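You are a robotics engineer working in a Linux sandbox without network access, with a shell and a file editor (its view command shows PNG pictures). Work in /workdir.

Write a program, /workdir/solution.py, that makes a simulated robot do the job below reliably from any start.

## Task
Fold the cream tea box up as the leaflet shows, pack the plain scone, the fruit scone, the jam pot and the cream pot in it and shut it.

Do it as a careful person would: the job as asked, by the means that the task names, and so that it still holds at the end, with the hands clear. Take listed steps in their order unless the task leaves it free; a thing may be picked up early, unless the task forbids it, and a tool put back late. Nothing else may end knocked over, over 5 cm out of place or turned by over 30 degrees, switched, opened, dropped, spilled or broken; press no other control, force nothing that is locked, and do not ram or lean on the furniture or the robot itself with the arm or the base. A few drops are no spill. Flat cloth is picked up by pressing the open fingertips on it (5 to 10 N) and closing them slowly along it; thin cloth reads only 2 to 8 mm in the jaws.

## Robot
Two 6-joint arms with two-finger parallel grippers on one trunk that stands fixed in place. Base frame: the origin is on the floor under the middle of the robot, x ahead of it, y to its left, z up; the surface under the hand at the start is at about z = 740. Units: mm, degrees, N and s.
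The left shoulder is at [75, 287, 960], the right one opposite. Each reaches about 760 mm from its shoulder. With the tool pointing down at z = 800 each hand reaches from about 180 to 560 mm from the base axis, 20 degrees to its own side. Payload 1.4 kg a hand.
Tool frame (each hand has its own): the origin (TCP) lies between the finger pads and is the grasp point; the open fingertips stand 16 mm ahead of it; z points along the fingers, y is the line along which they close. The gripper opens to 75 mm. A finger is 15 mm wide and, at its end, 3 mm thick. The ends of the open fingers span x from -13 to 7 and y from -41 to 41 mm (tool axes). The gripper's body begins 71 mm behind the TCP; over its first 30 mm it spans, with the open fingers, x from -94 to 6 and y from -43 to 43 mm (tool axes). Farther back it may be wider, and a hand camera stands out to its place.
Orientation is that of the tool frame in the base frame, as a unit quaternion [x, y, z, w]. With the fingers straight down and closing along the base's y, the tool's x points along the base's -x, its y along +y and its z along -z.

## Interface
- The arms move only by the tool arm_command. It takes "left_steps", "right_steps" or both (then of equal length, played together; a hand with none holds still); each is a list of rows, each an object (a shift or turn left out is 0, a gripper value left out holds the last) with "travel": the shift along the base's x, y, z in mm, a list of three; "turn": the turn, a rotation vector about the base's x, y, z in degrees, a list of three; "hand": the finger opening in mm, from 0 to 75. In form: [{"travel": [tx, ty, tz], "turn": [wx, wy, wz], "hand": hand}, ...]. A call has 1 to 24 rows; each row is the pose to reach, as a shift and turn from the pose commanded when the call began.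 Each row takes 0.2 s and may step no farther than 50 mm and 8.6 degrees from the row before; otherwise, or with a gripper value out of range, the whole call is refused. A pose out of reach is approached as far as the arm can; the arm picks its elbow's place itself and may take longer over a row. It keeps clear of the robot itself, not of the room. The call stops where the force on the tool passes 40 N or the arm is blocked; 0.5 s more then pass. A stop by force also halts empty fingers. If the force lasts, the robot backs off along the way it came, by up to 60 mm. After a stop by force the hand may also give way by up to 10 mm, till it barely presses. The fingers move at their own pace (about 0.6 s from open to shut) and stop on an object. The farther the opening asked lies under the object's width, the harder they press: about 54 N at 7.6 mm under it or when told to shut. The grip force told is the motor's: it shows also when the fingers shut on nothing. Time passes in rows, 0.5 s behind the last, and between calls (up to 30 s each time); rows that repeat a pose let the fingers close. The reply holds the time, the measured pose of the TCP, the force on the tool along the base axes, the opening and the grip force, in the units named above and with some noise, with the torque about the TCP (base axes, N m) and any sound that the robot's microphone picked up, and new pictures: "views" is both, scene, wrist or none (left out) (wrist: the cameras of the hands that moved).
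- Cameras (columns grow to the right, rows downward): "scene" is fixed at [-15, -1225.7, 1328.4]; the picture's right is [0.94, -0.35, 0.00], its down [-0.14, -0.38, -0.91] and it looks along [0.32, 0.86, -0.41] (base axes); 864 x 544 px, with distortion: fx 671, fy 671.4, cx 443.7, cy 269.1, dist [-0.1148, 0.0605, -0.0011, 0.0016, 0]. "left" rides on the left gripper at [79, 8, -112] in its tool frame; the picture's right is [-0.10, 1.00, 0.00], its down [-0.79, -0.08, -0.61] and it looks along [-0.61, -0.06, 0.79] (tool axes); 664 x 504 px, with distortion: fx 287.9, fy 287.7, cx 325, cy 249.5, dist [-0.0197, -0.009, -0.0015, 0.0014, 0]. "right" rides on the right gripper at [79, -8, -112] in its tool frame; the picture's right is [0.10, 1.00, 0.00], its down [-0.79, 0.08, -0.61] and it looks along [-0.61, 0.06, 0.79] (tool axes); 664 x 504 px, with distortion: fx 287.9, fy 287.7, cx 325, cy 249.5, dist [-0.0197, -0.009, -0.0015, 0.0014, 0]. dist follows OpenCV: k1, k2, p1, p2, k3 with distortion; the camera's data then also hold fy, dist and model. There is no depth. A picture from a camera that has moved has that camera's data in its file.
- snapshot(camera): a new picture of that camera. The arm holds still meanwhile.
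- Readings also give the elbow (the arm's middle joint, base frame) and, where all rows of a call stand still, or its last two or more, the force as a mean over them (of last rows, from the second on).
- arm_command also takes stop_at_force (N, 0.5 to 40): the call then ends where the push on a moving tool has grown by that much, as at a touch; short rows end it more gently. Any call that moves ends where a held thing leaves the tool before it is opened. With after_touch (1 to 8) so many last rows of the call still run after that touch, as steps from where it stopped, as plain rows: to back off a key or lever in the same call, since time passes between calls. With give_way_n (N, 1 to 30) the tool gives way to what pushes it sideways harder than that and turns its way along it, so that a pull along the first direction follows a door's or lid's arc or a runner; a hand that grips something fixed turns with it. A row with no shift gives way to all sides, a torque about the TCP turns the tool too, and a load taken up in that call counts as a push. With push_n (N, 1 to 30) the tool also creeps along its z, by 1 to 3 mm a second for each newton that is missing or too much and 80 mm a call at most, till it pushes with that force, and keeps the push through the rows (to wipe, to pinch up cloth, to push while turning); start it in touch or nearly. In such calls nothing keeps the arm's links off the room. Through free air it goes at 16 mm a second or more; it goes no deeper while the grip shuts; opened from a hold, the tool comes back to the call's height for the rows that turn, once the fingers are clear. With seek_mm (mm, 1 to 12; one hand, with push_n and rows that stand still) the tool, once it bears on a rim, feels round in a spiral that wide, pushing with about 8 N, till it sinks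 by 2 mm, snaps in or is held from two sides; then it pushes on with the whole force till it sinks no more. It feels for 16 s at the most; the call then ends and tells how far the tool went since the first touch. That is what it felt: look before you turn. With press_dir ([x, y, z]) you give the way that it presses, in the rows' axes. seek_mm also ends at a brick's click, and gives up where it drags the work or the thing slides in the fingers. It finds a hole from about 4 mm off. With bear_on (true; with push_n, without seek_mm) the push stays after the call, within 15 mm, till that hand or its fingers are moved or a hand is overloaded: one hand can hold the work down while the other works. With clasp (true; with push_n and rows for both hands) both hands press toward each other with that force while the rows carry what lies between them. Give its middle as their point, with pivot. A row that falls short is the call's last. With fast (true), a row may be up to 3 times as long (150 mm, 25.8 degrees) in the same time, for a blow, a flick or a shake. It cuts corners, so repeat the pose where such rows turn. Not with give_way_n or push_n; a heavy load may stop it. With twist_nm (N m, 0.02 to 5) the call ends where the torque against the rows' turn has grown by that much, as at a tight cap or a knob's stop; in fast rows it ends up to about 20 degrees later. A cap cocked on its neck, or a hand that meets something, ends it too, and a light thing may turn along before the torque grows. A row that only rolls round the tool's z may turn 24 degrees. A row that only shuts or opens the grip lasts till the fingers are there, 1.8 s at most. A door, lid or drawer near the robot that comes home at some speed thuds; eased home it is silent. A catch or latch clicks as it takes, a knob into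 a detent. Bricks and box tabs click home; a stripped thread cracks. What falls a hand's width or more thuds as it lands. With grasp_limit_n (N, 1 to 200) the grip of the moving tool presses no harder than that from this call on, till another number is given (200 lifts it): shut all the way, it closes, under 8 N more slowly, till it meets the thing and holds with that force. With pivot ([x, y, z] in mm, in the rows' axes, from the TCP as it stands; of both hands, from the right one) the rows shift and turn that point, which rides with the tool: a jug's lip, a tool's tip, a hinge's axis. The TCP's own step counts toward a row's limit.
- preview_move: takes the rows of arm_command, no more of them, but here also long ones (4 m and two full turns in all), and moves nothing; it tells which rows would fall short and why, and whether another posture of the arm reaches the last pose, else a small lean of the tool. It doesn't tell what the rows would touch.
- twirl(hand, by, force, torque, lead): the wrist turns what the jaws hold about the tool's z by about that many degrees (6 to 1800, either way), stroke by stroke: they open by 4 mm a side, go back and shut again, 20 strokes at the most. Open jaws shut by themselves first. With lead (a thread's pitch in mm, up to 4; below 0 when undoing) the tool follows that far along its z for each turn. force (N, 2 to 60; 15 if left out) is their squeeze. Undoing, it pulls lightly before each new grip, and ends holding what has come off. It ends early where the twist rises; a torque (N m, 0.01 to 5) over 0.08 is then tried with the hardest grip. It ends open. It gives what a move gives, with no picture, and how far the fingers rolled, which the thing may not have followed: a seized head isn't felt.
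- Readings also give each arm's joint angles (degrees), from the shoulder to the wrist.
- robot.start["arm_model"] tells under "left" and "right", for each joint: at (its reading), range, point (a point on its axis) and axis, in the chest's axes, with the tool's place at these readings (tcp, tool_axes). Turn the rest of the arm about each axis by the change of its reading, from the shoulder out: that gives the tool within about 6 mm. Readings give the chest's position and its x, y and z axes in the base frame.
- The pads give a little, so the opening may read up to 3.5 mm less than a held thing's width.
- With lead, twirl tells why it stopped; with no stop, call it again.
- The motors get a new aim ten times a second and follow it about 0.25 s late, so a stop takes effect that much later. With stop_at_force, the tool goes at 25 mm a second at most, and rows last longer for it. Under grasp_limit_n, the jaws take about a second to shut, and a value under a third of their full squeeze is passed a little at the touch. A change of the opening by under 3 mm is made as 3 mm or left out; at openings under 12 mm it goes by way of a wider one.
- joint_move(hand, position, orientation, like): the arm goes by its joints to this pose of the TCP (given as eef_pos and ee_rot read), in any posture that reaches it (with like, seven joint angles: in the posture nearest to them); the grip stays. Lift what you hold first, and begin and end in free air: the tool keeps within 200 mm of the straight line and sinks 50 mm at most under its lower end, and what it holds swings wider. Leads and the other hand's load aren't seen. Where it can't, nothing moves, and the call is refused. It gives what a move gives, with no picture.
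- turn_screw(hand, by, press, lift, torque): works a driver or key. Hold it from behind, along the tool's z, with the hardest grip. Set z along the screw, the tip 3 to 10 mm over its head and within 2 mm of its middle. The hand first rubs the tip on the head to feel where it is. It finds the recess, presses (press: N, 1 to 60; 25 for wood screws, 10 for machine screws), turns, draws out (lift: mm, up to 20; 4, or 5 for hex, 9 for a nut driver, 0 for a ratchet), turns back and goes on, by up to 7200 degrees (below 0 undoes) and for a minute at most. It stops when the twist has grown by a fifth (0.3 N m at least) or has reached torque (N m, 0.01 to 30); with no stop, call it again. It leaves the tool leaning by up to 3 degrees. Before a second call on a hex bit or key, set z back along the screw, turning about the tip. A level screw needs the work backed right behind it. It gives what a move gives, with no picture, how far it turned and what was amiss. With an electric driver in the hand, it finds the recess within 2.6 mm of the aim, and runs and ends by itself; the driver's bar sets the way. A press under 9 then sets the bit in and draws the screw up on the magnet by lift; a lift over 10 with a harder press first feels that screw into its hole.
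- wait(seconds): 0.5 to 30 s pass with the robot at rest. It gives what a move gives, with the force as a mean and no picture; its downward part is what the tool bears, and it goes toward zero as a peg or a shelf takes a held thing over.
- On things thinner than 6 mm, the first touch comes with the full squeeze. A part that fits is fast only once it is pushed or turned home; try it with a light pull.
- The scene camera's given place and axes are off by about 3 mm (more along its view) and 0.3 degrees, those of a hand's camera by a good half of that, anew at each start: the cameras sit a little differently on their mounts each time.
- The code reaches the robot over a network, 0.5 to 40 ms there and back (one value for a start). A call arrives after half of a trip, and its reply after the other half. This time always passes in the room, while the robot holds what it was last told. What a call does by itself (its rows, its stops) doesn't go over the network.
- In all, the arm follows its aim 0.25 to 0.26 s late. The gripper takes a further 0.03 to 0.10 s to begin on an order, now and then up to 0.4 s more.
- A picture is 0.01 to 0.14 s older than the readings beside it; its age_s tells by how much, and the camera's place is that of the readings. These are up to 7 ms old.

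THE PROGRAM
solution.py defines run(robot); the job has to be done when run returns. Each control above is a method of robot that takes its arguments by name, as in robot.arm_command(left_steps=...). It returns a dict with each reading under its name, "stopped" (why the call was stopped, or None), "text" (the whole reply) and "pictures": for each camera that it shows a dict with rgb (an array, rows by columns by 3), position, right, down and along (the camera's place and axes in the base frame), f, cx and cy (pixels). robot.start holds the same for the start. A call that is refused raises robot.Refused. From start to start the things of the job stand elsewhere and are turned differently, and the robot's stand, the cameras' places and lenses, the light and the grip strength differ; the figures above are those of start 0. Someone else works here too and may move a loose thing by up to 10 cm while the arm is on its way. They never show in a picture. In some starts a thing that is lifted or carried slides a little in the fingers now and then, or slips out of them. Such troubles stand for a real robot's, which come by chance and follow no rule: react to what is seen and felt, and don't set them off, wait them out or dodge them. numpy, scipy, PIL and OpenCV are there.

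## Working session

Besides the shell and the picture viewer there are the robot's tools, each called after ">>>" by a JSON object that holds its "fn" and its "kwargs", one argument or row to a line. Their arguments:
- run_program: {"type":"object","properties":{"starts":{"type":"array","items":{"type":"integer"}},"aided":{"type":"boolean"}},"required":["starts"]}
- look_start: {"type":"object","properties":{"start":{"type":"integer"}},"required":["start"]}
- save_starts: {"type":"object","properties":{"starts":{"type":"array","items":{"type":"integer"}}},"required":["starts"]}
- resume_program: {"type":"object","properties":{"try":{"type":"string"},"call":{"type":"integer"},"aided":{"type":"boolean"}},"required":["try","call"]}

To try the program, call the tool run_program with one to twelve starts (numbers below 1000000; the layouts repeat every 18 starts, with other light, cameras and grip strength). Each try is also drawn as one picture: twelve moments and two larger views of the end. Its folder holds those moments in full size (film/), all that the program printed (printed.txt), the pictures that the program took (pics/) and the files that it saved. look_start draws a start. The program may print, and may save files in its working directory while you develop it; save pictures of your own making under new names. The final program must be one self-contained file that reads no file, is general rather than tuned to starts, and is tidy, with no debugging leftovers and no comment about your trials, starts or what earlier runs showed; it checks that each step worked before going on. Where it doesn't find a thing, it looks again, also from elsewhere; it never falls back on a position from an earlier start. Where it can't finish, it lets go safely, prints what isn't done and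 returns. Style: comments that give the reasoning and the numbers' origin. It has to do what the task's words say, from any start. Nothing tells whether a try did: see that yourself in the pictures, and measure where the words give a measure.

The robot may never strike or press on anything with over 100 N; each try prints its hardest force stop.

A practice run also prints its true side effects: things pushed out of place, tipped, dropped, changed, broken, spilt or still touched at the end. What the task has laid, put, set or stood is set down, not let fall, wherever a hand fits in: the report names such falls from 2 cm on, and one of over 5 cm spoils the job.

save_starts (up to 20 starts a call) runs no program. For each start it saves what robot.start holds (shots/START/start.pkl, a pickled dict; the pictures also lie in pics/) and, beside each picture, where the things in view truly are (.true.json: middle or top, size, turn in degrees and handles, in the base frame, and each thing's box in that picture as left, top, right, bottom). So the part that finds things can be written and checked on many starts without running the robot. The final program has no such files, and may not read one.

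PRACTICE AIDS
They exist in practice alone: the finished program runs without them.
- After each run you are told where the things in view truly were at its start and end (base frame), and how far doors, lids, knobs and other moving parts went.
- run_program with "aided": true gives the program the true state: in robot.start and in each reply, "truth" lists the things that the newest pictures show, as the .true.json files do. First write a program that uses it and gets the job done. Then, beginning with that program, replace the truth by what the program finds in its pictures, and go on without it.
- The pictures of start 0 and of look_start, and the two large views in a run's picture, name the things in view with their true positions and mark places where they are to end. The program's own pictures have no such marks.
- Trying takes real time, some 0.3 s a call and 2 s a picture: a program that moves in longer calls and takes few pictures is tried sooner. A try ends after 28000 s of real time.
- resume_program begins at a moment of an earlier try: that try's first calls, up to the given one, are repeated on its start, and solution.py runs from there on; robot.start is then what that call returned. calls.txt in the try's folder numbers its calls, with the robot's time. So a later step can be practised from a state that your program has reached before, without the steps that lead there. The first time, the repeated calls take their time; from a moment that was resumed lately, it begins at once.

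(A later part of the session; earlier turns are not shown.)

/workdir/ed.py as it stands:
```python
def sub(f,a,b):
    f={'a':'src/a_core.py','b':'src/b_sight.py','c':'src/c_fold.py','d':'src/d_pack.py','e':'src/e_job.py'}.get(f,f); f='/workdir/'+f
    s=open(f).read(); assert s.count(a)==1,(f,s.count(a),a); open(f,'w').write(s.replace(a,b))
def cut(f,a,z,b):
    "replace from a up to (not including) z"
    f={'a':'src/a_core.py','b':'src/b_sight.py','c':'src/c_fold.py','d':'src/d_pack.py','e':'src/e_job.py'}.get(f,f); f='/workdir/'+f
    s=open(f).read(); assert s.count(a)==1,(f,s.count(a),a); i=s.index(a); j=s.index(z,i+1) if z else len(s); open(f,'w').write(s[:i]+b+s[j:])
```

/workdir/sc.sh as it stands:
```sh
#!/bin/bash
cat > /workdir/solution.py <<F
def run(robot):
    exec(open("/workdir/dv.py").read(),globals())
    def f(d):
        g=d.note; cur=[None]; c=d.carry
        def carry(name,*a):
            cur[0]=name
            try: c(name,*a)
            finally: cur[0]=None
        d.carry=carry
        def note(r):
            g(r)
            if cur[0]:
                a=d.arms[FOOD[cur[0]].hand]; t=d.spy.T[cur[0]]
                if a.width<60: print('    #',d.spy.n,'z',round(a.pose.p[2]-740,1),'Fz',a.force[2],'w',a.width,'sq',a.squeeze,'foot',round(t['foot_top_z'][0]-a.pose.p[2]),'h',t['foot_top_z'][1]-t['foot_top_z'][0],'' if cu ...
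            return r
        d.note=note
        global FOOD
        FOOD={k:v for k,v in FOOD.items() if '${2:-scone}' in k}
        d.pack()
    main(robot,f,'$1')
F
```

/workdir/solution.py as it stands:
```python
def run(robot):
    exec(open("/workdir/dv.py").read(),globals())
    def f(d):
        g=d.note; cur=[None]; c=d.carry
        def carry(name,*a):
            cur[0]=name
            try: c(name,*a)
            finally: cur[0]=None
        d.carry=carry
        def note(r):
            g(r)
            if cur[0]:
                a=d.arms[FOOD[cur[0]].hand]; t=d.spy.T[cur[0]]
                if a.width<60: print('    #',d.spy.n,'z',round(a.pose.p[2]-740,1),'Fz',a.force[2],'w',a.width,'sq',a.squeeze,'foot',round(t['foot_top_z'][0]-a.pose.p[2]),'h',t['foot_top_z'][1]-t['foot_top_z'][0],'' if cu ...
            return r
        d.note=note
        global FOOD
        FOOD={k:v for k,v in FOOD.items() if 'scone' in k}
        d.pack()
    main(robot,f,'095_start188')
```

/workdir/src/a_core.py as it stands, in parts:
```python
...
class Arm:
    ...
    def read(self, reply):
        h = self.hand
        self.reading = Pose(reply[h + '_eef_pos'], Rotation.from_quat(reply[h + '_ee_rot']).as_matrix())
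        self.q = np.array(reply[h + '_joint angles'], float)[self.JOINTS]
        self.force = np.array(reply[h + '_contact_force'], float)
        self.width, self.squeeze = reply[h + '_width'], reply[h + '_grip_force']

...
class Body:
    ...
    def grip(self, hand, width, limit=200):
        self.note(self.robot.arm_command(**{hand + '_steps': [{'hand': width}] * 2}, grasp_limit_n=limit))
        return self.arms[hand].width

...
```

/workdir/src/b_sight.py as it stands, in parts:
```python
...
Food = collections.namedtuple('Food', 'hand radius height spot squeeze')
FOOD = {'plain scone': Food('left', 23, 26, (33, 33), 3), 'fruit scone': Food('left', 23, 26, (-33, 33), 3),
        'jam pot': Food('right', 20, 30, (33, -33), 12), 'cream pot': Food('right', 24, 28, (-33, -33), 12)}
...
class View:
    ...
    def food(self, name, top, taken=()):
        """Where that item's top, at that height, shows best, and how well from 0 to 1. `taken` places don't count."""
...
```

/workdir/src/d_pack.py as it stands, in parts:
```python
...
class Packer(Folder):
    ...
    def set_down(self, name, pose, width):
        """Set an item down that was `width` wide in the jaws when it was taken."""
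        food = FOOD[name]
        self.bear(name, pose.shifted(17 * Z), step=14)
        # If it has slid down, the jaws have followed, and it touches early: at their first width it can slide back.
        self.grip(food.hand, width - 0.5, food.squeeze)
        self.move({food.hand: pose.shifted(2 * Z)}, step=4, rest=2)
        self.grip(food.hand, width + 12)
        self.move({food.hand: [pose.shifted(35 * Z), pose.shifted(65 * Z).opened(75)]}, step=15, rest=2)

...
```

>>> {"fn": "resume_program", "kwargs": {
  "try": "092_start168",
  "call": 500,
  "aided": true
}}

```text
start 168: the program ran to its end; ended at 1042 s after 102 calls; force stops 0; side effects: none; picture: runs/100_start168/film.png
truly, at the start (base frame, mm): cream tea box middle [392.0, 103.0, 741.0], turned 156.0 degrees; plain scone middle [343.0, 360.0, 760.0], turned -109.0 degrees; cream tea box inside top [391.0, 101.0, 743.0], turned 156.0 degrees; fruit scone middle [372.0, 445.0, 760.0], turned -69.0 degrees; jam pot middle [427.0, -396.0, 760.0], turned -71.0 degrees; cream pot middle [512.0, -366.0, 759.0], turned -71.0 degrees; cream tea box right side middle [295.0, 145.0, 741.0], turned to 0.0 degrees (shut 90.0, open 0.0); cream tea box right front ear middle [340.0, 248.0, 741.0], turned to -0.0 degrees (shut 90.0, open 0.0); cream tea box front wall middle [436.0, 204.0, 741.0], turned to -0.0 degrees (shut 90.0, open 0.0); cream tea box wall top middle [446.0, 227.0, 741.0], turned to -0.0 degrees (shut 90.0, open 0.0); cream tea box inner wall middle [456.0, 249.0, 741.0], turned to 0.0 degrees (shut 90.0, open 0.0); cream tea box right back ear middle [251.0, 44.0, 741.0], turned to 0.0 degrees (shut 90.0, open 0.0); cream tea box left side middle [489.0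, 60.0, 741.0], turned to 0.0 degrees (shut 90.0, open 0.0); cream tea box back wall middle [348.0, 1.0, 741.0], turned to -0.0 degrees (shut 90.0, open 0.0); cream tea box left front ear middle [534.0, 164.0, 741.0], turned to -0.0 degrees (shut 90.0, open 0.0); preserves tray middle [469.0, -381.0, 745.0], turned -71.0 degrees
truly, at the end (base frame, mm): cream tea box middle [384.0, 41.0, 741.0], turned 180.0 degrees; plain scone middle [418.0, 73.0, 758.0], turned -158.0 degrees; cream tea box inside top [384.0, 39.0, 743.0], turned 180.0 degrees; fruit scone middle [352.0, 74.0, 758.0], turned -131.0 degrees; jam pot middle [418.0, 6.0, 758.0], turned -45.0 degrees; cream pot middle [354.0, 6.0, 757.0], turned -52.0 degrees; cream tea box right back ear middle [324.0, -46.0, 763.0], turned to 87.9 degrees (shut 90.0, open 0.0); cream tea box right side middle [300.0, 41.0, 763.0], turned to 89.3 degrees (shut 90.0, open 0.0); cream tea box back wall middle [384.0, -64.0, 756.0], turned to 43.0 degrees (shut 90.0, open 0.0); cream tea box left back ear middle [443.0, -43.0, 763.0], turned to 94.1 degrees (shut 90.0, open 0.0); cream tea box wall top middle [384.0, 127.0, 785.0], turned to 88.8 degrees (shut 90.0, open 0.0); cream tea box inner wall middle [384.0, 123.0, 763.0], turned to 90.3 degrees (shut 90.0, open 0.0); cream tea box left side middle [468.0, 40.0, 763.0], turned to 90.4 degrees (shut 90.0, open 0.0); cream tea box right lid wing middle [304.0, -125.0, 847.0], turned to 90.3 degrees (shut 90.0, open 0.0); cream tea box front wall middle [384.0, 130.0, 763.0], turned to 89.3 degrees (shut 90.0, open 0.0); cream tea box lid middle [384.0, -135.0, 834.0], turned to 5.9 degrees (shut 90.0, open 0.0)
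truly, parts that move: cream tea box right side turns from 90 (shut) to 0 (open) degrees: 0 at the start, 0 to 89.3 on the way, 89.3 at the end; cream tea box right front ear turns from 90 (shut) to 0 (open) degrees: -0 at the start, -0 to 89.5 on the way, 89.5 at the end; cream tea box front wall turns from 90 (shut) to 0 (open) degrees: -0 at the start, -0 to 89.3 on the way, 89.3 at the end; cream tea box wall top turns from 90 (shut) to 0 (open) degrees: -0 at the start, -0 to 88.8 on the way, 88.8 at the end; cream tea box inner wall turns from 90 (shut) to 0 (open) degrees: 0 at the start, 0 to 90.3 on the way, 90.3 at the end; cream tea box right back ear turns from 90 (shut) to 0 (open) degrees: 0 at the start, 0 to 87.9 on the way, 87.9 at the end; cream tea box left side turns from 90 (shut) to 0 (open) degrees: 0 at the start, 0 to 90.4 on the way, 90.4 at the end; cream tea box back wall turns from 90 (shut) to 0 (open) degrees: -0 at the start, -0 to 43 on the way, 43 at the end
done
```

```bash
cd /workdir && grep "#\|CARRY\|pack" $(ls -d runs/* | tail -1)/log.txt | cut -c1-200 | sed 's/  */ /g' | tr '\n' '|'; ./sc.sh 095_start188 scone
```

```text
505 927s CARRY plain scone 0| # 513 z 24.8 Fz -0.2 w 44.7 sq 2.5 foot -20 h 30.0 | # 514 z 79.4 Fz -1.7 w 44.6 sq 2.3 foot -20 h 31.0 | # 515 z 79.2 Fz 0.2 w 44.6 sq 2.0 foot -21 h 31.0 | # 516 z 79.7 Fz -0.4 w 44.6 sq 1.8 foot -22 h 31.0 | # 519 z 79.7 Fz -0.4 w 44.6 sq 1.6 foot -22 h 31.0 | # 520 z 38.4 Fz 1.1 w 44.6 sq 2.0 foot -21 h 31.0 | # 521 z 37.9 Fz 0.1 w 44.6 sq 2.2 foot -22 h 32.0 | # 522 z 23.9 Fz 1.4 w 44.6 sq 2.1 foot -21 h 30.0 | # 523 z 23.9 Fz 0.9 w 56.6 sq 0.1 foot -21 h 30.0 |528 952s CARRY fruit scone 0| # 536 z 23.9 Fz -0.7 w 43.4 sq 3.0 foot -19 h 30.0 | # 537 z 77.5 Fz -2.5 w 43.6 sq 2.4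 foot -19 h 30.0 | # 538 z 79.6 Fz -0.1 w 43.6 sq 2.4 foot -21 h 31.0 | # 539 z 79.7 Fz -0.4 w 43.6 sq 3.0 foot -21 h 31.0 | # 542 z 79.7 Fz 0.2 w 43.6 sq 3.0 foot -21 h 31.0 | # 543 z 38.7 Fz 1.1 w 43.6 sq 2.5 foot -21 h 31.0 | # 544 z 38.7 Fz 1.0 w 43.6 sq 2.8 foot -21 h 31.0 | # 545 z 24.0 Fz 1.2 w 43.6 sq 2.7 foot -21 h 31.0 | # 546 z 23.5 Fz 1.1 w 55.5 sq 0.0 foot -21 h 30.0 |553 980s CARRY jam pot 0| # 561 z 25.0 Fz 0.0 w 38.7 sq 12.6 foot -20 h 30.0 | # 562 z 79.4 Fz -2.0 w 38.7 sq 12.5 foot -20 h 30.0 | # 563 z 79.4 Fz -1.7 w 38.7 sq 12.7 foot -21 h 31.0 | # 564 z 223.2 Fz -2.4 w 38.7 sq 12.9 foot -20 h 30.0 | # 565 z 221.6 Fz 1.3 w 38.7 sq 12.9 foot -24 h 31.0 | # 566 z 80.3 Fz 0.4 w 38.7 sq 12.5 foot -22 h 31.0 | # 567 z 80.4 Fz 0.9 w 38.7 sq 12.5 foot -22 h 31.0 | # 570 z 80.3 Fz 0.2 w 38.7 sq 12.7 foot -22 h 31.0 | # 571 z 40.0 Fz 0.6 w 38.7 sq 12.3 foot -22 h 31.0 | # 572 z 39.5 Fz 0.7 w 38.2 sq 52.5 foot -23 h 31.0 | # 573 z 25.7 Fz 0.1 w 38.2 sq 52.5 foot -23 h 31.0 | # 574 z 25.6 Fz 0.7 w 51.2 sq 0.1 foot -23 h 30.0 |579 1013s CARRY cream pot 0| # 587 z 25.2 Fz 2.7 w 46.8 sq 10.6 foot -20 h 28.0 | # 588 z 78.4 Fz -2.0 w 46.8 sq 10.3 foot -21 h 29.0 | # 589 z 80.5 Fz 0.3 w 46.8 sq 9.4 foot -21 h 28.0 | # 590 z 222.9 Fz -1.7 w 46.8 sq 10.2 foot -22 h 29.0 | # 591 z 223.9 Fz -2.7 w 46.8 sq 9.7 foot -24 h 28.0 | # 592 z 80.6 Fz 0.8 w 46.8 sq 9.8 foot -25 h 29.0 | # 593 z 80.7 Fz 0.1 w 46.8 sq 9.8 foot -25 h 29.0 | # 596 z 80.5 Fz 0.5 w 46.8 sq 9.6 foot -25 h 29.0 | # 597 z 40.6 Fz 0.5 w 46.8 sq 10.1 foot -25 h 29.0 | # 598 z 40.6 Fz 0.1 w 46.8 sq 9.6 foot -25 h 29.0 | # 599 z 26.9 Fz 6.0 w 46.8 sq 10.0 foot -24 h 29.0 | # 600 z 27.7 Fz 0.6 w 58.8 sq 0.0 foot -25 h 28.0 |
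```

>>> {"fn": "resume_program", "kwargs": {
  "try": "095_start188",
  "call": 447,
  "aided": true
}}

```text
start 188: the program ran to its end; ended at 843 s after 57 calls; force stops 0; side effects: none; picture: runs/101_start188/film.png
truly, at the start (base frame, mm): cream tea box middle [409.0, -40.0, 741.0], turned 176.0 degrees; plain scone middle [533.0, 341.0, 760.0], turned 171.0 degrees; cream tea box inside top [409.0, -42.0, 743.0], turned 176.0 degrees; fruit scone middle [622.0, 327.0, 760.0], turned -149.0 degrees; jam pot middle [615.0, -461.0, 760.0], turned 111.0 degrees; cream pot middle [531.0, -493.0, 759.0], turned 111.0 degrees; cream tea box lid flap middle [389.0, -357.0, 741.0], turned to 0.0 degrees (shut 90.0, open 0.0); cream tea box right lid wing middle [299.0, -253.0, 741.0], turned to 0.0 degrees (shut 90.0, open 0.0); cream tea box lid middle [395.0, -256.0, 741.0], turned to -0.0 degrees (shut 90.0, open 0.0); scone tray middle [578.0, 334.0, 745.0], turned -99.0 degrees; cream tea box inner wall middle [420.0, 119.0, 741.0], turned to 0.0 degrees (shut 90.0, open 0.0); cream tea box left lid wing middle [491.0, -265.0, 741.0], turned to 0.0 degrees (shut 90.0, open 0.0); cream tea box right front ear middle [311.0, 79.0, 741.0], turned to -0.0 degrees (shut 90.0, open 0.0); preserves tray middle [573.0, -477.0, 745.0], turned 111.0 degrees; cream tea box right back ear middle [297.0, -143.0, 741.0], turned to 0.0 degrees (shut 90.0, open 0.0); cream tea box wall top middle [418.0, 95.0, 741.0], turned to -0.0 degrees (shut 90.0, open 0.0)
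truly, at the end (base frame, mm): cream tea box middle [398.0, 23.0, 741.0], turned 177.0 degrees; plain scone middle [435.0, 54.0, 758.0], turned 128.0 degrees; cream tea box inside top [398.0, 21.0, 743.0], turned 177.0 degrees; fruit scone middle [369.0, 57.0, 758.0], turned 169.0 degrees; jam pot middle [615.0, -461.0, 760.0], turned 111.0 degrees; cream pot middle [531.0, -493.0, 759.0], turned 111.0 degrees; cream tea box wall top middle [402.0, 109.0, 785.0], turned to 89.0 degrees (shut 90.0, open 0.0); cream tea box right front ear middle [345.0, 112.0, 763.0], turned to 89.5 degrees (shut 90.0, open 0.0); cream tea box inner wall middle [402.0, 105.0, 763.0], turned to 90.0 degrees (shut 90.0, open 0.0); cream tea box right side middle [314.0, 27.0, 763.0], turned to 89.1 degrees (shut 90.0, open 0.0); cream tea box front wall middle [402.0, 112.0, 763.0], turned to 89.3 degrees (shut 90.0, open 0.0); cream tea box lid flap middle [388.0, -205.0, 912.0], turned to 57.0 degrees (shut 90.0, open 0.0); cream tea box left side middle [482.0, 19.0, 763.0], turned to 89.9 degrees (shut 90.0, open 0.0); cream tea box right back ear middle [335.0, -61.0, 763.0], turned to 87.8 degrees (shut 90.0, open 0.0); cream tea box back wall middle [394.0, -82.0, 756.0], turned to 42.9 degrees (shut 90.0, open 0.0); cream tea box left back ear middle [454.0, -64.0, 763.0], turned to 93.5 degrees (shut 90.0, open 0.0)
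truly, parts that move: cream tea box lid flap turns from 90 (shut) to 0 (open) degrees: 0 at the start, 0 to 57 on the way, 57 at the end; cream tea box right lid wing turns from 90 (shut) to 0 (open) degrees: 0 at the start, 0 to 86 on the way, 86 at the end; cream tea box lid turns from 90 (shut) to 0 (open) degrees: -0 at the start, -0 to 5.2 on the way, 5.2 at the end; cream tea box inner wall turns from 90 (shut) to 0 (open) degrees: 0 at the start, 0 to 90 on the way, 90 at the end; cream tea box left lid wing turns from 90 (shut) to 0 (open) degrees: 0 at the start, 0 to 90.3 on the way, 90.3 at the end; cream tea box right front ear turns from 90 (shut) to 0 (open) degrees: -0 at the start, -0 to 89.5 on the way, 89.5 at the end; cream tea box right back ear turns from 90 (shut) to 0 (open) degrees: 0 at the start, 0 to 87.8 on the way, 87.8 at the end; cream tea box wall top turns from 90 (shut) to 0 (open) degrees: -0 at the start, -0 to 89 on the way, 89 at the end
done
```

```bash
cd /workdir && grep "#\|CARRY\|pack" $(ls -d runs/* | tail -1)/log.txt | cut -c1-200 | sed 's/  */ /g' | tr '\n' '|'
```

```text
452 787s CARRY plain scone 0| # 460 z 25.9 Fz 0.1 w 43.6 sq 3.2 foot -21 h 30.0 | # 461 z 78.2 Fz -1.0 w 43.6 sq 2.3 foot -21 h 30.0 | # 462 z 79.8 Fz -0.4 w 43.6 sq 2.6 foot -22 h 30.0 | # 463 z 79.9 Fz -0.7 w 43.6 sq 2.7 foot -22 h 30.0 | # 466 z 79.2 Fz 0.2 w 43.6 sq 2.9 foot -22 h 31.0 | # 467 z 39.5 Fz 0.6 w 43.6 sq 2.9 foot -22 h 31.0 | # 468 z 39.4 Fz -0.1 w 43.6 sq 2.4 foot -22 h 31.0 | # 469 z 25.1 Fz 1.6 w 43.6 sq 2.6 foot -22 h 31.0 | # 470 z 25.7 Fz 1.0 w 55.4 sq 0.0 foot -23 h 30.0 |484 819s CARRY fruit scone 0| # 492 z 25.6 Fz -0.4 w 44.2 sq 2.2 foot -21 h 30.0 | # 493 z 75.8 Fz -2.0 w 44.2 sq 2.1 foot -22 h 31.0 | # 494 z 78.3 Fz -1.9 w 44.2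 sq 1.8 foot -23 h 31.0 | # 495 z 78.1 Fz -0.2 w 44.2 sq 1.7 foot -23 h 31.0 | # 498 z 78.2 Fz -0.6 w 44.2 sq 1.9 foot -23 h 31.0 | # 499 z 40.0 Fz 0.6 w 44.2 sq 1.8 foot -23 h 31.0 | # 500 z 40.0 Fz 1.0 w 44.2 sq 2.2 foot -23 h 31.0 | # 501 z 25.5 Fz 2.8 w 44.2 sq 2.3 foot -22 h 30.0 | # 502 z 25.0 Fz 0.4 w 56.1 sq 0.1 foot -22 h 30.0 |
```

```bash
cd /workdir && python3 - <<'E'
exec(open('/workdir/ed.py').read())
sub('d','''        # If it has slid down, the jaws have followed, and it touches early: at their first width it can slide back.
        self.grip(food.hand, width - 0.5, food.squeeze)
''','''        # If it has slid down, the jaws have followed, and it touches early: at their first width it can slide back.
        if self.arms[food.hand].width < width - 1.5:
            self.grip(food.hand, width, food.squeeze)
''')
sub('b',"(33, 33), 3)","(33, 33), 3.5)"); sub('b',"(-33, 33), 3)","(-33, 33), 3.5)")
E
python3 lg.py 095_start188 170 260 | cut -c1-1800; echo; python3 lg.py 095_start187 0 130 | cut -c1-1800; echo;  python3 lg.py 095_start184 250 400 | cut -c1-2200
```

```text
170 i [92 87] (389,32) -0.0 RS=88/87 FW=6/6 | 170 TIP right -1 -62 37 | held FW=37 | 189 i [93 87] (389,33) 0.2 FW=13/13 | 189 NUDGE 1 0 | 193 a [76 75] (390,33) 0.0 LBE=-15/-14 | 203 i [94 88] (390,33) 0.2 LS=89/88? | 203 ROLL 13 2 | ! 214 ['stopped in row 7 (left hand): the held thing left the tool | ! 222 ['heard: click, click', 'stops so far: 1, the hardest at 46 N'] | 231 i [94 90] (390,34) 0.1 RFE=85/90 LFE=86/90 FW=90/89 WT=81/80 IW=99/98 | 231 SEAT | 235 a [89 90] (390,33) 0.0 RFE=85/90 | 243 i [93 89] (389,34) 0.1 RFE=90/90 LFE=90/90 WT=88/89 IW=91/90 | 243 EARS right [1, -1] 146 | held LBE=158 | held RBE=148 LBE=94

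12 survey (329,104) -13.0 edge 0 [-2.7 0.8 3.3] [-1 -0.1 -1.4] | 12 PEEL | 12 SLIDE [377 80] | 23 i [79 82] (378,78) -7.0 | 23 SLIDE [377 80] | 34 i [82 79] (378,80) -5.2 | 34 SLIDE [377 80] | 45 i [81 76] (378,80) -5.0 RS=-3/0 | 45 SLIDE [377 80] | 56 i [81 78] (378,80) -5.0 | 56 SLIDE [377 80] | 67 i [78 76] (378,80) -5.0 RS=-4/0 LW=3/0 | 71 a [62 68] (378,79) -5.0 RS=0/0 | floor 0.7 | held LS=27 BW=8 | held LS=46 BW=15 | 93 i [79 78] (377,80) -5.0 LS=16/17? LBE=4/0 LW=6/2 | 93 SWEEP far side left 43 146 4 | 93 SLIDE [356 74] | 97 a [71 55] (377,80) -5.0 LS=22/17? LBE=-0/0? LW=3/2 | 104 i [86 84] (359,74) -1.3 LS=16/17? | held LS=147 LFE=-30 LBE=-30 | 120 i [89 90] (358,74) -0.7 LS=88/87 LFE=-14/-14 LBE=-13/-14 | 120 TIP left 1 45 46 | held RS=45 BW=16

267 i [91 86] (395,46) 0.1 RFE=79/90 LFE=75/90 RBE=-14/-15 WT=56/79 IW=55/100 | 267 ROLL 91 111 | 271 a [90 44] (395,46) -0.0 RFE=84/90 LFE=77/90 RBE=-17/-15 FW=88/89 WT=60/79 IW=56/100 | ! 278 ['heard: click, click'] | 291 i [94 89] (395,46) 0.1 RFE=84/90 LFE=74/90 RBE=-14/-15 FW=90/89 WT=82/79 IW=99/100 | 291 SEAT | 295 a [89 90] box[395.2 46 ] -0.1 RFE=85/90 LFE=81/90 WT=84/79 | 303 i [91 88] (393,46) 0.0 RFE=90/90 LFE=90/90 WT=88/89 IW=91/90 | 303 EARS right [1, -1] 146 | 307 a [90 77] (395,46) 0.1 LW=3/1 | held LBE=160 | held RBE=149 LBE=95 | 323 i [90 87] (394,46) -0.0 RBE=88/88 LBE=95/95? | 323 TIP left 1 0 43 | 323 HAUL [428 44] | 327 a [90 86] (394,46) -0.0 LW=5/1? | 337 i [90 87] (425,43) -0.1 | 341 a [88 83] (425,42) -0.2 LW=2/1? | held RW=38 | 356 i [89 88] (428,41) -0.2 LS=90/90 RW=12/15 | 356 SWEEP near wing right 34 144 | 360 a [83 83] (428,40) -0.4 RW=16/15 | held RW=162 | 372 i [93 94] (427,40) 0.4 RW=98/97 | 372 TIP left -1 0 43 | held BW=-11 LID=12 LW=34 | 391 i [93 91] (430,40) 0.6 LW=18/14 | 391 SWEEP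 far wing right 34 144 | 391 HAUL [392 44] | 395 a [88 91] (429,39) 0.5 LW=19/14
```

```bash
cd /workdir && ls && wc -l src/*.py && cat stub.sh && cat src/a_core.py
```

```text
__pycache__
coll.py
dev.py
dev2.py
dv.py
ed.py
ev.py
fe.py
feas.py
kin.py
lays.py
lg.py
mock.py
ops.py
oracle.py
pics
rm.py
runs
safe1.py
safe2.py
sc.sh
sheet.py
shots
solution.py
src
src_094
st.py
start0
stub.sh
t1.py
tray.py
vd.py
vis.py
  330 src/a_core.py
  475 src/b_sight.py
  536 src/c_fold.py
  162 src/d_pack.py
  192 src/e_job.py
 1695 total
#!/bin/bash
# ./stub.sh "body of f(d)" [state]
printf 'def run(robot):\n    exec(open("/workdir/dv.py").read(),globals())\n    def f(d):\n        %s\n    main(robot,f%s)\n' "$1" "${2:+,'$2'}" > /workdir/solution.py
import collections
import contextlib
import itertools
import math
import re

import cv2
import numpy as np
from scipy.optimize import least_squares
from scipy.spatial.transform import Rotation

TABLE = 740.0                       # height of the table top
CARD = 2.7                          # thickness of the card
X, Y, Z = np.eye(3)
DOWN = np.diag([-1.0, 1.0, -1.0])   # fingers straight down, closing along y
TIP = np.array([0.0, 0.0, 16.0])    # the fingertips in the tool frame
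HANDS = ('left', 'right')
SIGN = {'left': 1, 'right': -1}     # the side of the base's y that a hand lives on
OTHER = {'left': 'right', 'right': 'left'}


class Trouble(Exception):
    """A step did not work."""


def vec(*v):
    return np.array(v, float)


def unit(v):
    return v / np.linalg.norm(v)


def cos_sin(degrees):
    return math.cos(math.radians(degrees)), math.sin(math.radians(degrees))


def turn(axis, degrees):
    """Rotation matrix about a unit axis."""
    (c, s), (x, y, z) = cos_sin(degrees), axis
    k = np.array([[0, -z, y], [z, 0, -x], [-y, x, 0]])
    return np.eye(3) + s * k + (1 - c) * k @ k


def from_rotvec(degrees):
    return Rotation.from_rotvec(degrees, degrees=True).as_matrix()


def to_rotvec(R):
    return Rotation.from_matrix(R).as_rotvec(degrees=True)


def orthonormal(M):
    u, _, v = np.linalg.svd(M)
    return u @ v


class Pose:
    """Place p and axes R of a tool or a frame; for a tool also the opening w (None: keep it)."""

    def __init__(self, p, R, w=None):
        self.p, self.R, self.w = np.array(p, float), R, w

    def at(self, point):
        return self.p + np.asarray(point, float) @ self.R.T

    def local(self, point):
        return (np.asarray(point, float) - self.p) @ self.R

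    def shifted(self, by):
        return Pose(self.p + by, self.R, self.w)

    def seen_from(self, frame):
        return Pose(frame.local(self.p), frame.R.T @ self.R, self.w)

    def placed_in(self, frame):
        return Pose(frame.at(self.p), frame.R @ self.R, self.w)

    def opened(self, w):
        return Pose(self.p, self.R, w)

    def tool(self, place, R, point=TIP, w=None):
        """The tool pose that puts a point of the tool at a place; place and R are given in this frame."""
        R = self.R @ R
        return Pose(self.at(place) - R @ point, R, w)

    @property
    def yaw(self):
        return math.degrees(math.atan2(self.R[1, 0], self.R[0, 0]))


# ---------------------------------------------------------------- arms

class Arm:
    """One arm: its chain, its latest readings and how far these lie from the truth."""

    JOINTS = [0, 1, 3, 4, 5, 6]     # the third of the seven readings belongs to no joint
    # Give of the joints in degrees per N m, from the lag under load: servo plus the flex that no reading shows.
    FLEX = vec(0.05, 0.05, 0.17, 1.1, 0.5, 0.5)
    GIVE = np.degrees(1 / vec(200, 350, 250, 15, 15, 9)) + FLEX
    # The faults that part the readings from the truth: joint offsets (6, degrees), sag under the arm's own weight
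    # (4, degrees per N m), shifts of the shoulder and of the tool (3 + 3, mm), and the camera's shift and turn on
    # its mount (3 mm + 3 degrees). Each has a usual value and a spread.
    USUAL = np.r_[np.zeros(6), FLEX[1:5], np.zeros(12)]
    SPREAD = np.r_[1, 1, 1.5, 1.5, 1.5, 4, 0.05, 0.1, 0.4, 0.4, [5] * 3, [1.5] * 3, [2] * 3, [0.2] * 3]

    def __init__(self, start, hand):
        model, chest = start['arm_model'][hand], vec(*start['chest position'])
        self.hand = hand
        self.home = np.array(model['at'], float)[self.JOINTS]
        self.range = np.array(model['range'], float)[self.JOINTS]
        self.points = np.array(model['point'], float)[self.JOINTS] + chest
        self.axes = np.array([unit(a) for a in np.array(model['axis'], float)[self.JOINTS]])
        self.tool = Pose(chest + model['tcp'], orthonormal(np.array(model['tool_axes'], float).T))
        self.fault = self.USUAL
        self.read(start)
        self.command = self.reading

    def read(self, reply):
        h = self.hand
        self.reading = Pose(reply[h + '_eef_pos'], Rotation.from_quat(reply[h + '_ee_rot']).as_matrix())
        self.q = np.array(reply[h + '_joint angles'], float)[self.JOINTS]
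        self.force = np.array(reply[h + '_contact_force'], float)
        self.width, self.squeeze = reply[h + '_width'], reply[h + '_grip_force']

    def chain(self, q):
        """The tool's pose and each joint's point and axis at the joint angles q."""
        R, t, points, axes = np.eye(3), np.zeros(3), [], []
        for point, axis, angle in zip(self.points, self.axes, q - self.home):
            points.append(R @ point + t)
            axes.append(R @ axis)
            r = turn(axis, angle)
            t, R = t + R @ (point - r @ point), R @ r
        return Pose(R @ self.tool.p + t, R @ self.tool.R), np.array(points), np.array(axes)

    def solve(self, pose, q=None):
        """Joint angles for a pose, and the degrees left to the nearest joint end (below 0: out of reach)."""
        q = self.home if q is None else q
        for _ in range(40):
            now, points, axes = self.chain(q)
            miss = np.r_[pose.p - now.p, 200 * np.radians(to_rotvec(pose.R @ now.R.T))]
            if np.abs(miss).max() < 0.1:
                return q, min((q - self.range[:, 0]).min(), (self.range[:, 1] - q).min())
            J = np.r_[np.cross(axes, now.p - points).T, 200 * axes.T]
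            step = np.degrees(np.linalg.solve(J.T @ J + 25 * np.eye(6), J.T @ miss))
            q = q + step * min(1, 20 / np.abs(step).max())
        return q, -np.linalg.norm(miss)

    def stretch(self, pose):
        """The distance from shoulder to wrist at a pose, by the arm's model: 516 mm when the elbow is straight."""
        # The last two axes meet at this point of the tool, 74 mm from the wrist's first axis in the arm's plane.
        cross = pose.at((-44, 0, -166)) - self.points[0]
        out = unit(cross * (1, 1, 0))
        wrist = cross - 74 * unit(out * (out @ pose.R[:, 2]) + Z * pose.R[2, 2])
        return np.linalg.norm(wrist - 20 * out - 41 * Z)

    def effects(self, q):
        """6 x 16 matrix: how the first 16 faults shift (mm) and turn (degrees) the tool at the angles q."""
        pose, points, axes = self.chain(q)
        # Rough masses (kg) and centres of the links give the weight's torque on each joint.
        links = [(1, 1.2, (points[1] + points[2]) / 2), (2, 1.0, (points[2] + points[3]) / 2),
                 (3, 0.4, points[3]), (4, 0.4, points[4]), (5, 0.7, pose.at((-44, 0, -90)))]
        torque = [sum(m * np.cross(c - points[j], -9.81e-3 * Z) @ axes[j] for k, m, c in links if k >= j)
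                  for j in range(1, 5)]
        J = np.r_[np.radians(np.cross(axes, pose.p - points)).T, axes.T]
        return np.c_[J, J[:, 1:5] * torque, np.eye(6, 3), np.eye(6, 3) @ pose.R]

    def camera_effects(self, camera):
        """How all the faults shift and turn the hand's camera, which is now read to be at that place."""
        effects = self.effects(self.q)
        effects[:3] += np.radians(np.cross(effects[3:].T, camera - self.reading.p)).T
        return np.c_[effects, np.kron(np.eye(2), self.reading.R)]

    def corrected(self, pose, q, way=1):
        """The true pose for a read one (way 1), or the reading for a true one (way -1)."""
        e = way * self.effects(q) @ self.fault[:16]
        return Pose(pose.p + e[:3], from_rotvec(e[3:]) @ pose.R, pose.w)

    @property
    def pose(self):
        return self.corrected(self.reading, self.q)

    @property
    def aim(self):
        return self.corrected(self.command, self.q).opened(None)

    def as_read(self, pose):
        return self.corrected(pose, self.solve(pose, self.q)[0], -1)

    def pushing(self, pose, force, point=TIP):
        """The pose to command so that the soft arm stands at `pose` while `point` pushes with `force`."""
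        q = self.solve(pose, self.q)[0]
        now, points, axes = self.chain(q)
        bent = self.chain(q + self.GIVE * (np.cross(axes, now.at(point) - points) @ force) / 1000)[0]
        return Pose(pose.p + bent.p - now.p, bent.R @ now.R.T @ pose.R, pose.w)


class Body:
    """Moves both arms through true poses."""

    SAFE = TABLE + 68               # fingertips at this height clear the open tray and all the food

    def __init__(self, robot):
        self.robot = robot
        self.arms = {h: Arm(robot.start, h) for h in HANDS}
        self.clicks = 0

    def note(self, reply):
        for arm in self.arms.values():
            arm.read(reply)
        self.clicks += ' '.join(re.findall(r'heard:.*', reply['text'])).count('click')
        return reply

    def rows(self, hand, poses):
        now = self.arms[hand].command
        return [dict(travel=(p.p - now.p).tolist(), turn=to_rotvec(p.R @ now.R.T).tolist(),
                     **({} if p.w is None else {'hand': float(p.w)})) for p in poses]

    def paths(self, goals):
        """Goals (a pose or a list for each hand) as lists of equal length, in terms of the readings."""
        goals = {h: g if isinstance(g, list) else [g] for h, g in goals.items()}
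        n = max(map(len, goals.values()))
        paths = {h: [self.arms[h].as_read(p) for p in g] for h, g in goals.items()}
        # Should a nearly straight arm sag through, it could not be led back.
        if any(self.arms[h].stretch(pose) > 513 for h in paths for pose in paths[h]):
            raise Trouble('an arm does not reach so far')
        return {h: p + p[-1:] * (n - len(p)) for h, p in paths.items()}

    def move(self, goals, step=12, twist=4, rest=0, carrying=False, **options):
        """Straight lines through the goals at `step` mm and `twist` degrees a row, then `rest` rows still."""
        poses = {h: p + p[-1:] * rest for h, p in self.cut(self.paths(goals), step, twist).items()}
        idle = {h: arm.reading for h, arm in self.arms.items() if h not in goals}
        while any(poses.values()):
            part = {h: p[:24] for h, p in poses.items()}
            reply = self.note(self.robot.arm_command(**{h + '_steps': self.rows(h, p) for h, p in part.items()},
                                                     **options))
            stopped, short = reply['stopped'], [h for h in part if h + ' hand out of reach' in reply['text']]
            aims = {h: part[h][-1] if h in part else arm.command for h, arm in self.arms.items()}
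            for h, arm in self.arms.items():
                # A call that was cut short leaves the command where the hand has got to, a stop that of both hands.
                # An idle hand that was pressing has eased back since, unless it was the cause.
                stood = idle[h] if h in idle and f'({h} hand)' not in (stopped or '') else arm.reading
                arm.command = stood if stopped or h in short else aims[h]
            if stopped and 'left the tool' in stopped and not carrying:
                # Card that touched both fingers for a moment counts as a held thing; the move goes on.
                row = int(re.search(r'stopped in row (\d+)', reply['text']).group(1))
                left = len(next(iter(poses.values()))) - row + 1
                poses = self.cut({h: poses[h][-left:] if h in poses else [aims[h].opened(None)] * left for h in HANDS},
                                 step, twist)
            elif stopped or short:
                raise Trouble(stopped or f'the {short[0]} hand could not get there')
            else:
                poses = {h: p[24:] for h, p in poses.items()}

    def cut(self, paths, step, twist):
        """The paths, from the present commands on, cut into rows."""
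        last = {h: self.arms[h].command for h in paths}
        poses = {h: [] for h in paths}
        for goal in (dict(zip(paths, g)) for g in zip(*paths.values())):
            spin = {h: to_rotvec(goal[h].R @ last[h].R.T) for h in goal}
            n = math.ceil(max(max(np.linalg.norm(goal[h].p - last[h].p) / step, np.linalg.norm(spin[h]) / twist, 0.1)
                              for h in goal) - 1e-6)
            for h in goal:
                poses[h] += [Pose(last[h].p + (goal[h].p - last[h].p) * i / n,
                                  from_rotvec(spin[h] * i / n) @ last[h].R, goal[h].w) for i in range(1, n + 1)]
            last = goal
        return poses

    def possible(self, goals):
        try:
            paths = self.paths(goals)
        except Trouble:
            return False
        reply = self.robot.preview_move(**{h + '_steps': self.rows(h, p) for h, p in paths.items()})
        return 'fall short' not in reply['text']

    @staticmethod
    def raised(pose, height=SAFE):
        return pose.shifted(Z * max(0, height - pose.at(TIP)[2]))

    def routes(self, goals, heights):
        """Ways from here to the goals: up, across and down; first straight, then with the hands ever more apart."""
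        for apart in (None, 0, 60, 130):
            way = {}
            for h, goal in goals.items():
                now, goal = self.arms[h].aim, goal[0] if isinstance(goal, list) else goal
                a, b = (self.raised(p, heights.get(h, self.SAFE)) for p in (now, goal))
                # The wrist cannot roll through half a turn from DOWN, so a wide roll goes by way of the middle.
                rolls = [Pose(p.p, p.R @ DOWN).yaw for p in (a, b)]
                half = (turn(Z, sum(rolls) / 2) @ DOWN if abs(rolls[0] - rolls[1]) > 100 else
                        from_rotvec(to_rotvec(b.R @ a.R.T) / 2) @ a.R)
                across = [Pose((a.p + b.p) / 2, half, goal.w)]
                if apart is not None:
                    # Between x = 300 and 390 a hand is clear of the trunk and well within reach.
                    across = [p.shifted(vec(np.clip(p.p[0], 300, 390) - p.p[0], SIGN[h] * apart, 0))
                              for p in [a] + across + [b]]
                way[h] = [a] + across + [b, goal]
            yield way

    def route(self, goals, heights):
        """A way that the arms can go, or None. Where a goal is a list, the way to its first pose, if all are in reach."""
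        later = {h: g[1:] if isinstance(g, list) else [] for h, g in goals.items()}
        return next((way for way in self.routes(goals, heights) if self.possible({h: way[h] + later[h] for h in way})), None)

    def travel(self, goals, **heights):
        """Go through free air to the goals, with each hand's fingertips at least at its height."""
        way = self.route(goals, heights)
        if not way:
            raise Trouble('no way for the arms')
        self.move(way, step=45, twist=8.3, rest=1)
        self.settle(goals)

    def settle(self, hands):
        """In free air a hand rests within 4 mm of its command; if not, the command was lost track of."""
        lost = {h: arm.aim for h, arm in self.arms.items()
                if h in hands and np.linalg.norm(arm.command.p - arm.reading.p) > 6}
        if lost:
            self.wait(0.5)
            lost = {h: p for h, p in lost.items() if np.linalg.norm(self.arms[h].pose.p - p.p) > 5}
            for h in lost:
                self.arms[h].command = self.arms[h].reading
            if lost:
                self.move(lost)

    def grip(self, hand, width, limit=200):
        self.note(self.robot.arm_command(**{hand + '_steps': [{'hand': width}] * 2}, grasp_limit_n=limit))
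        return self.arms[hand].width

    def wait(self, seconds):
        self.note(self.robot.wait(seconds=seconds))
```

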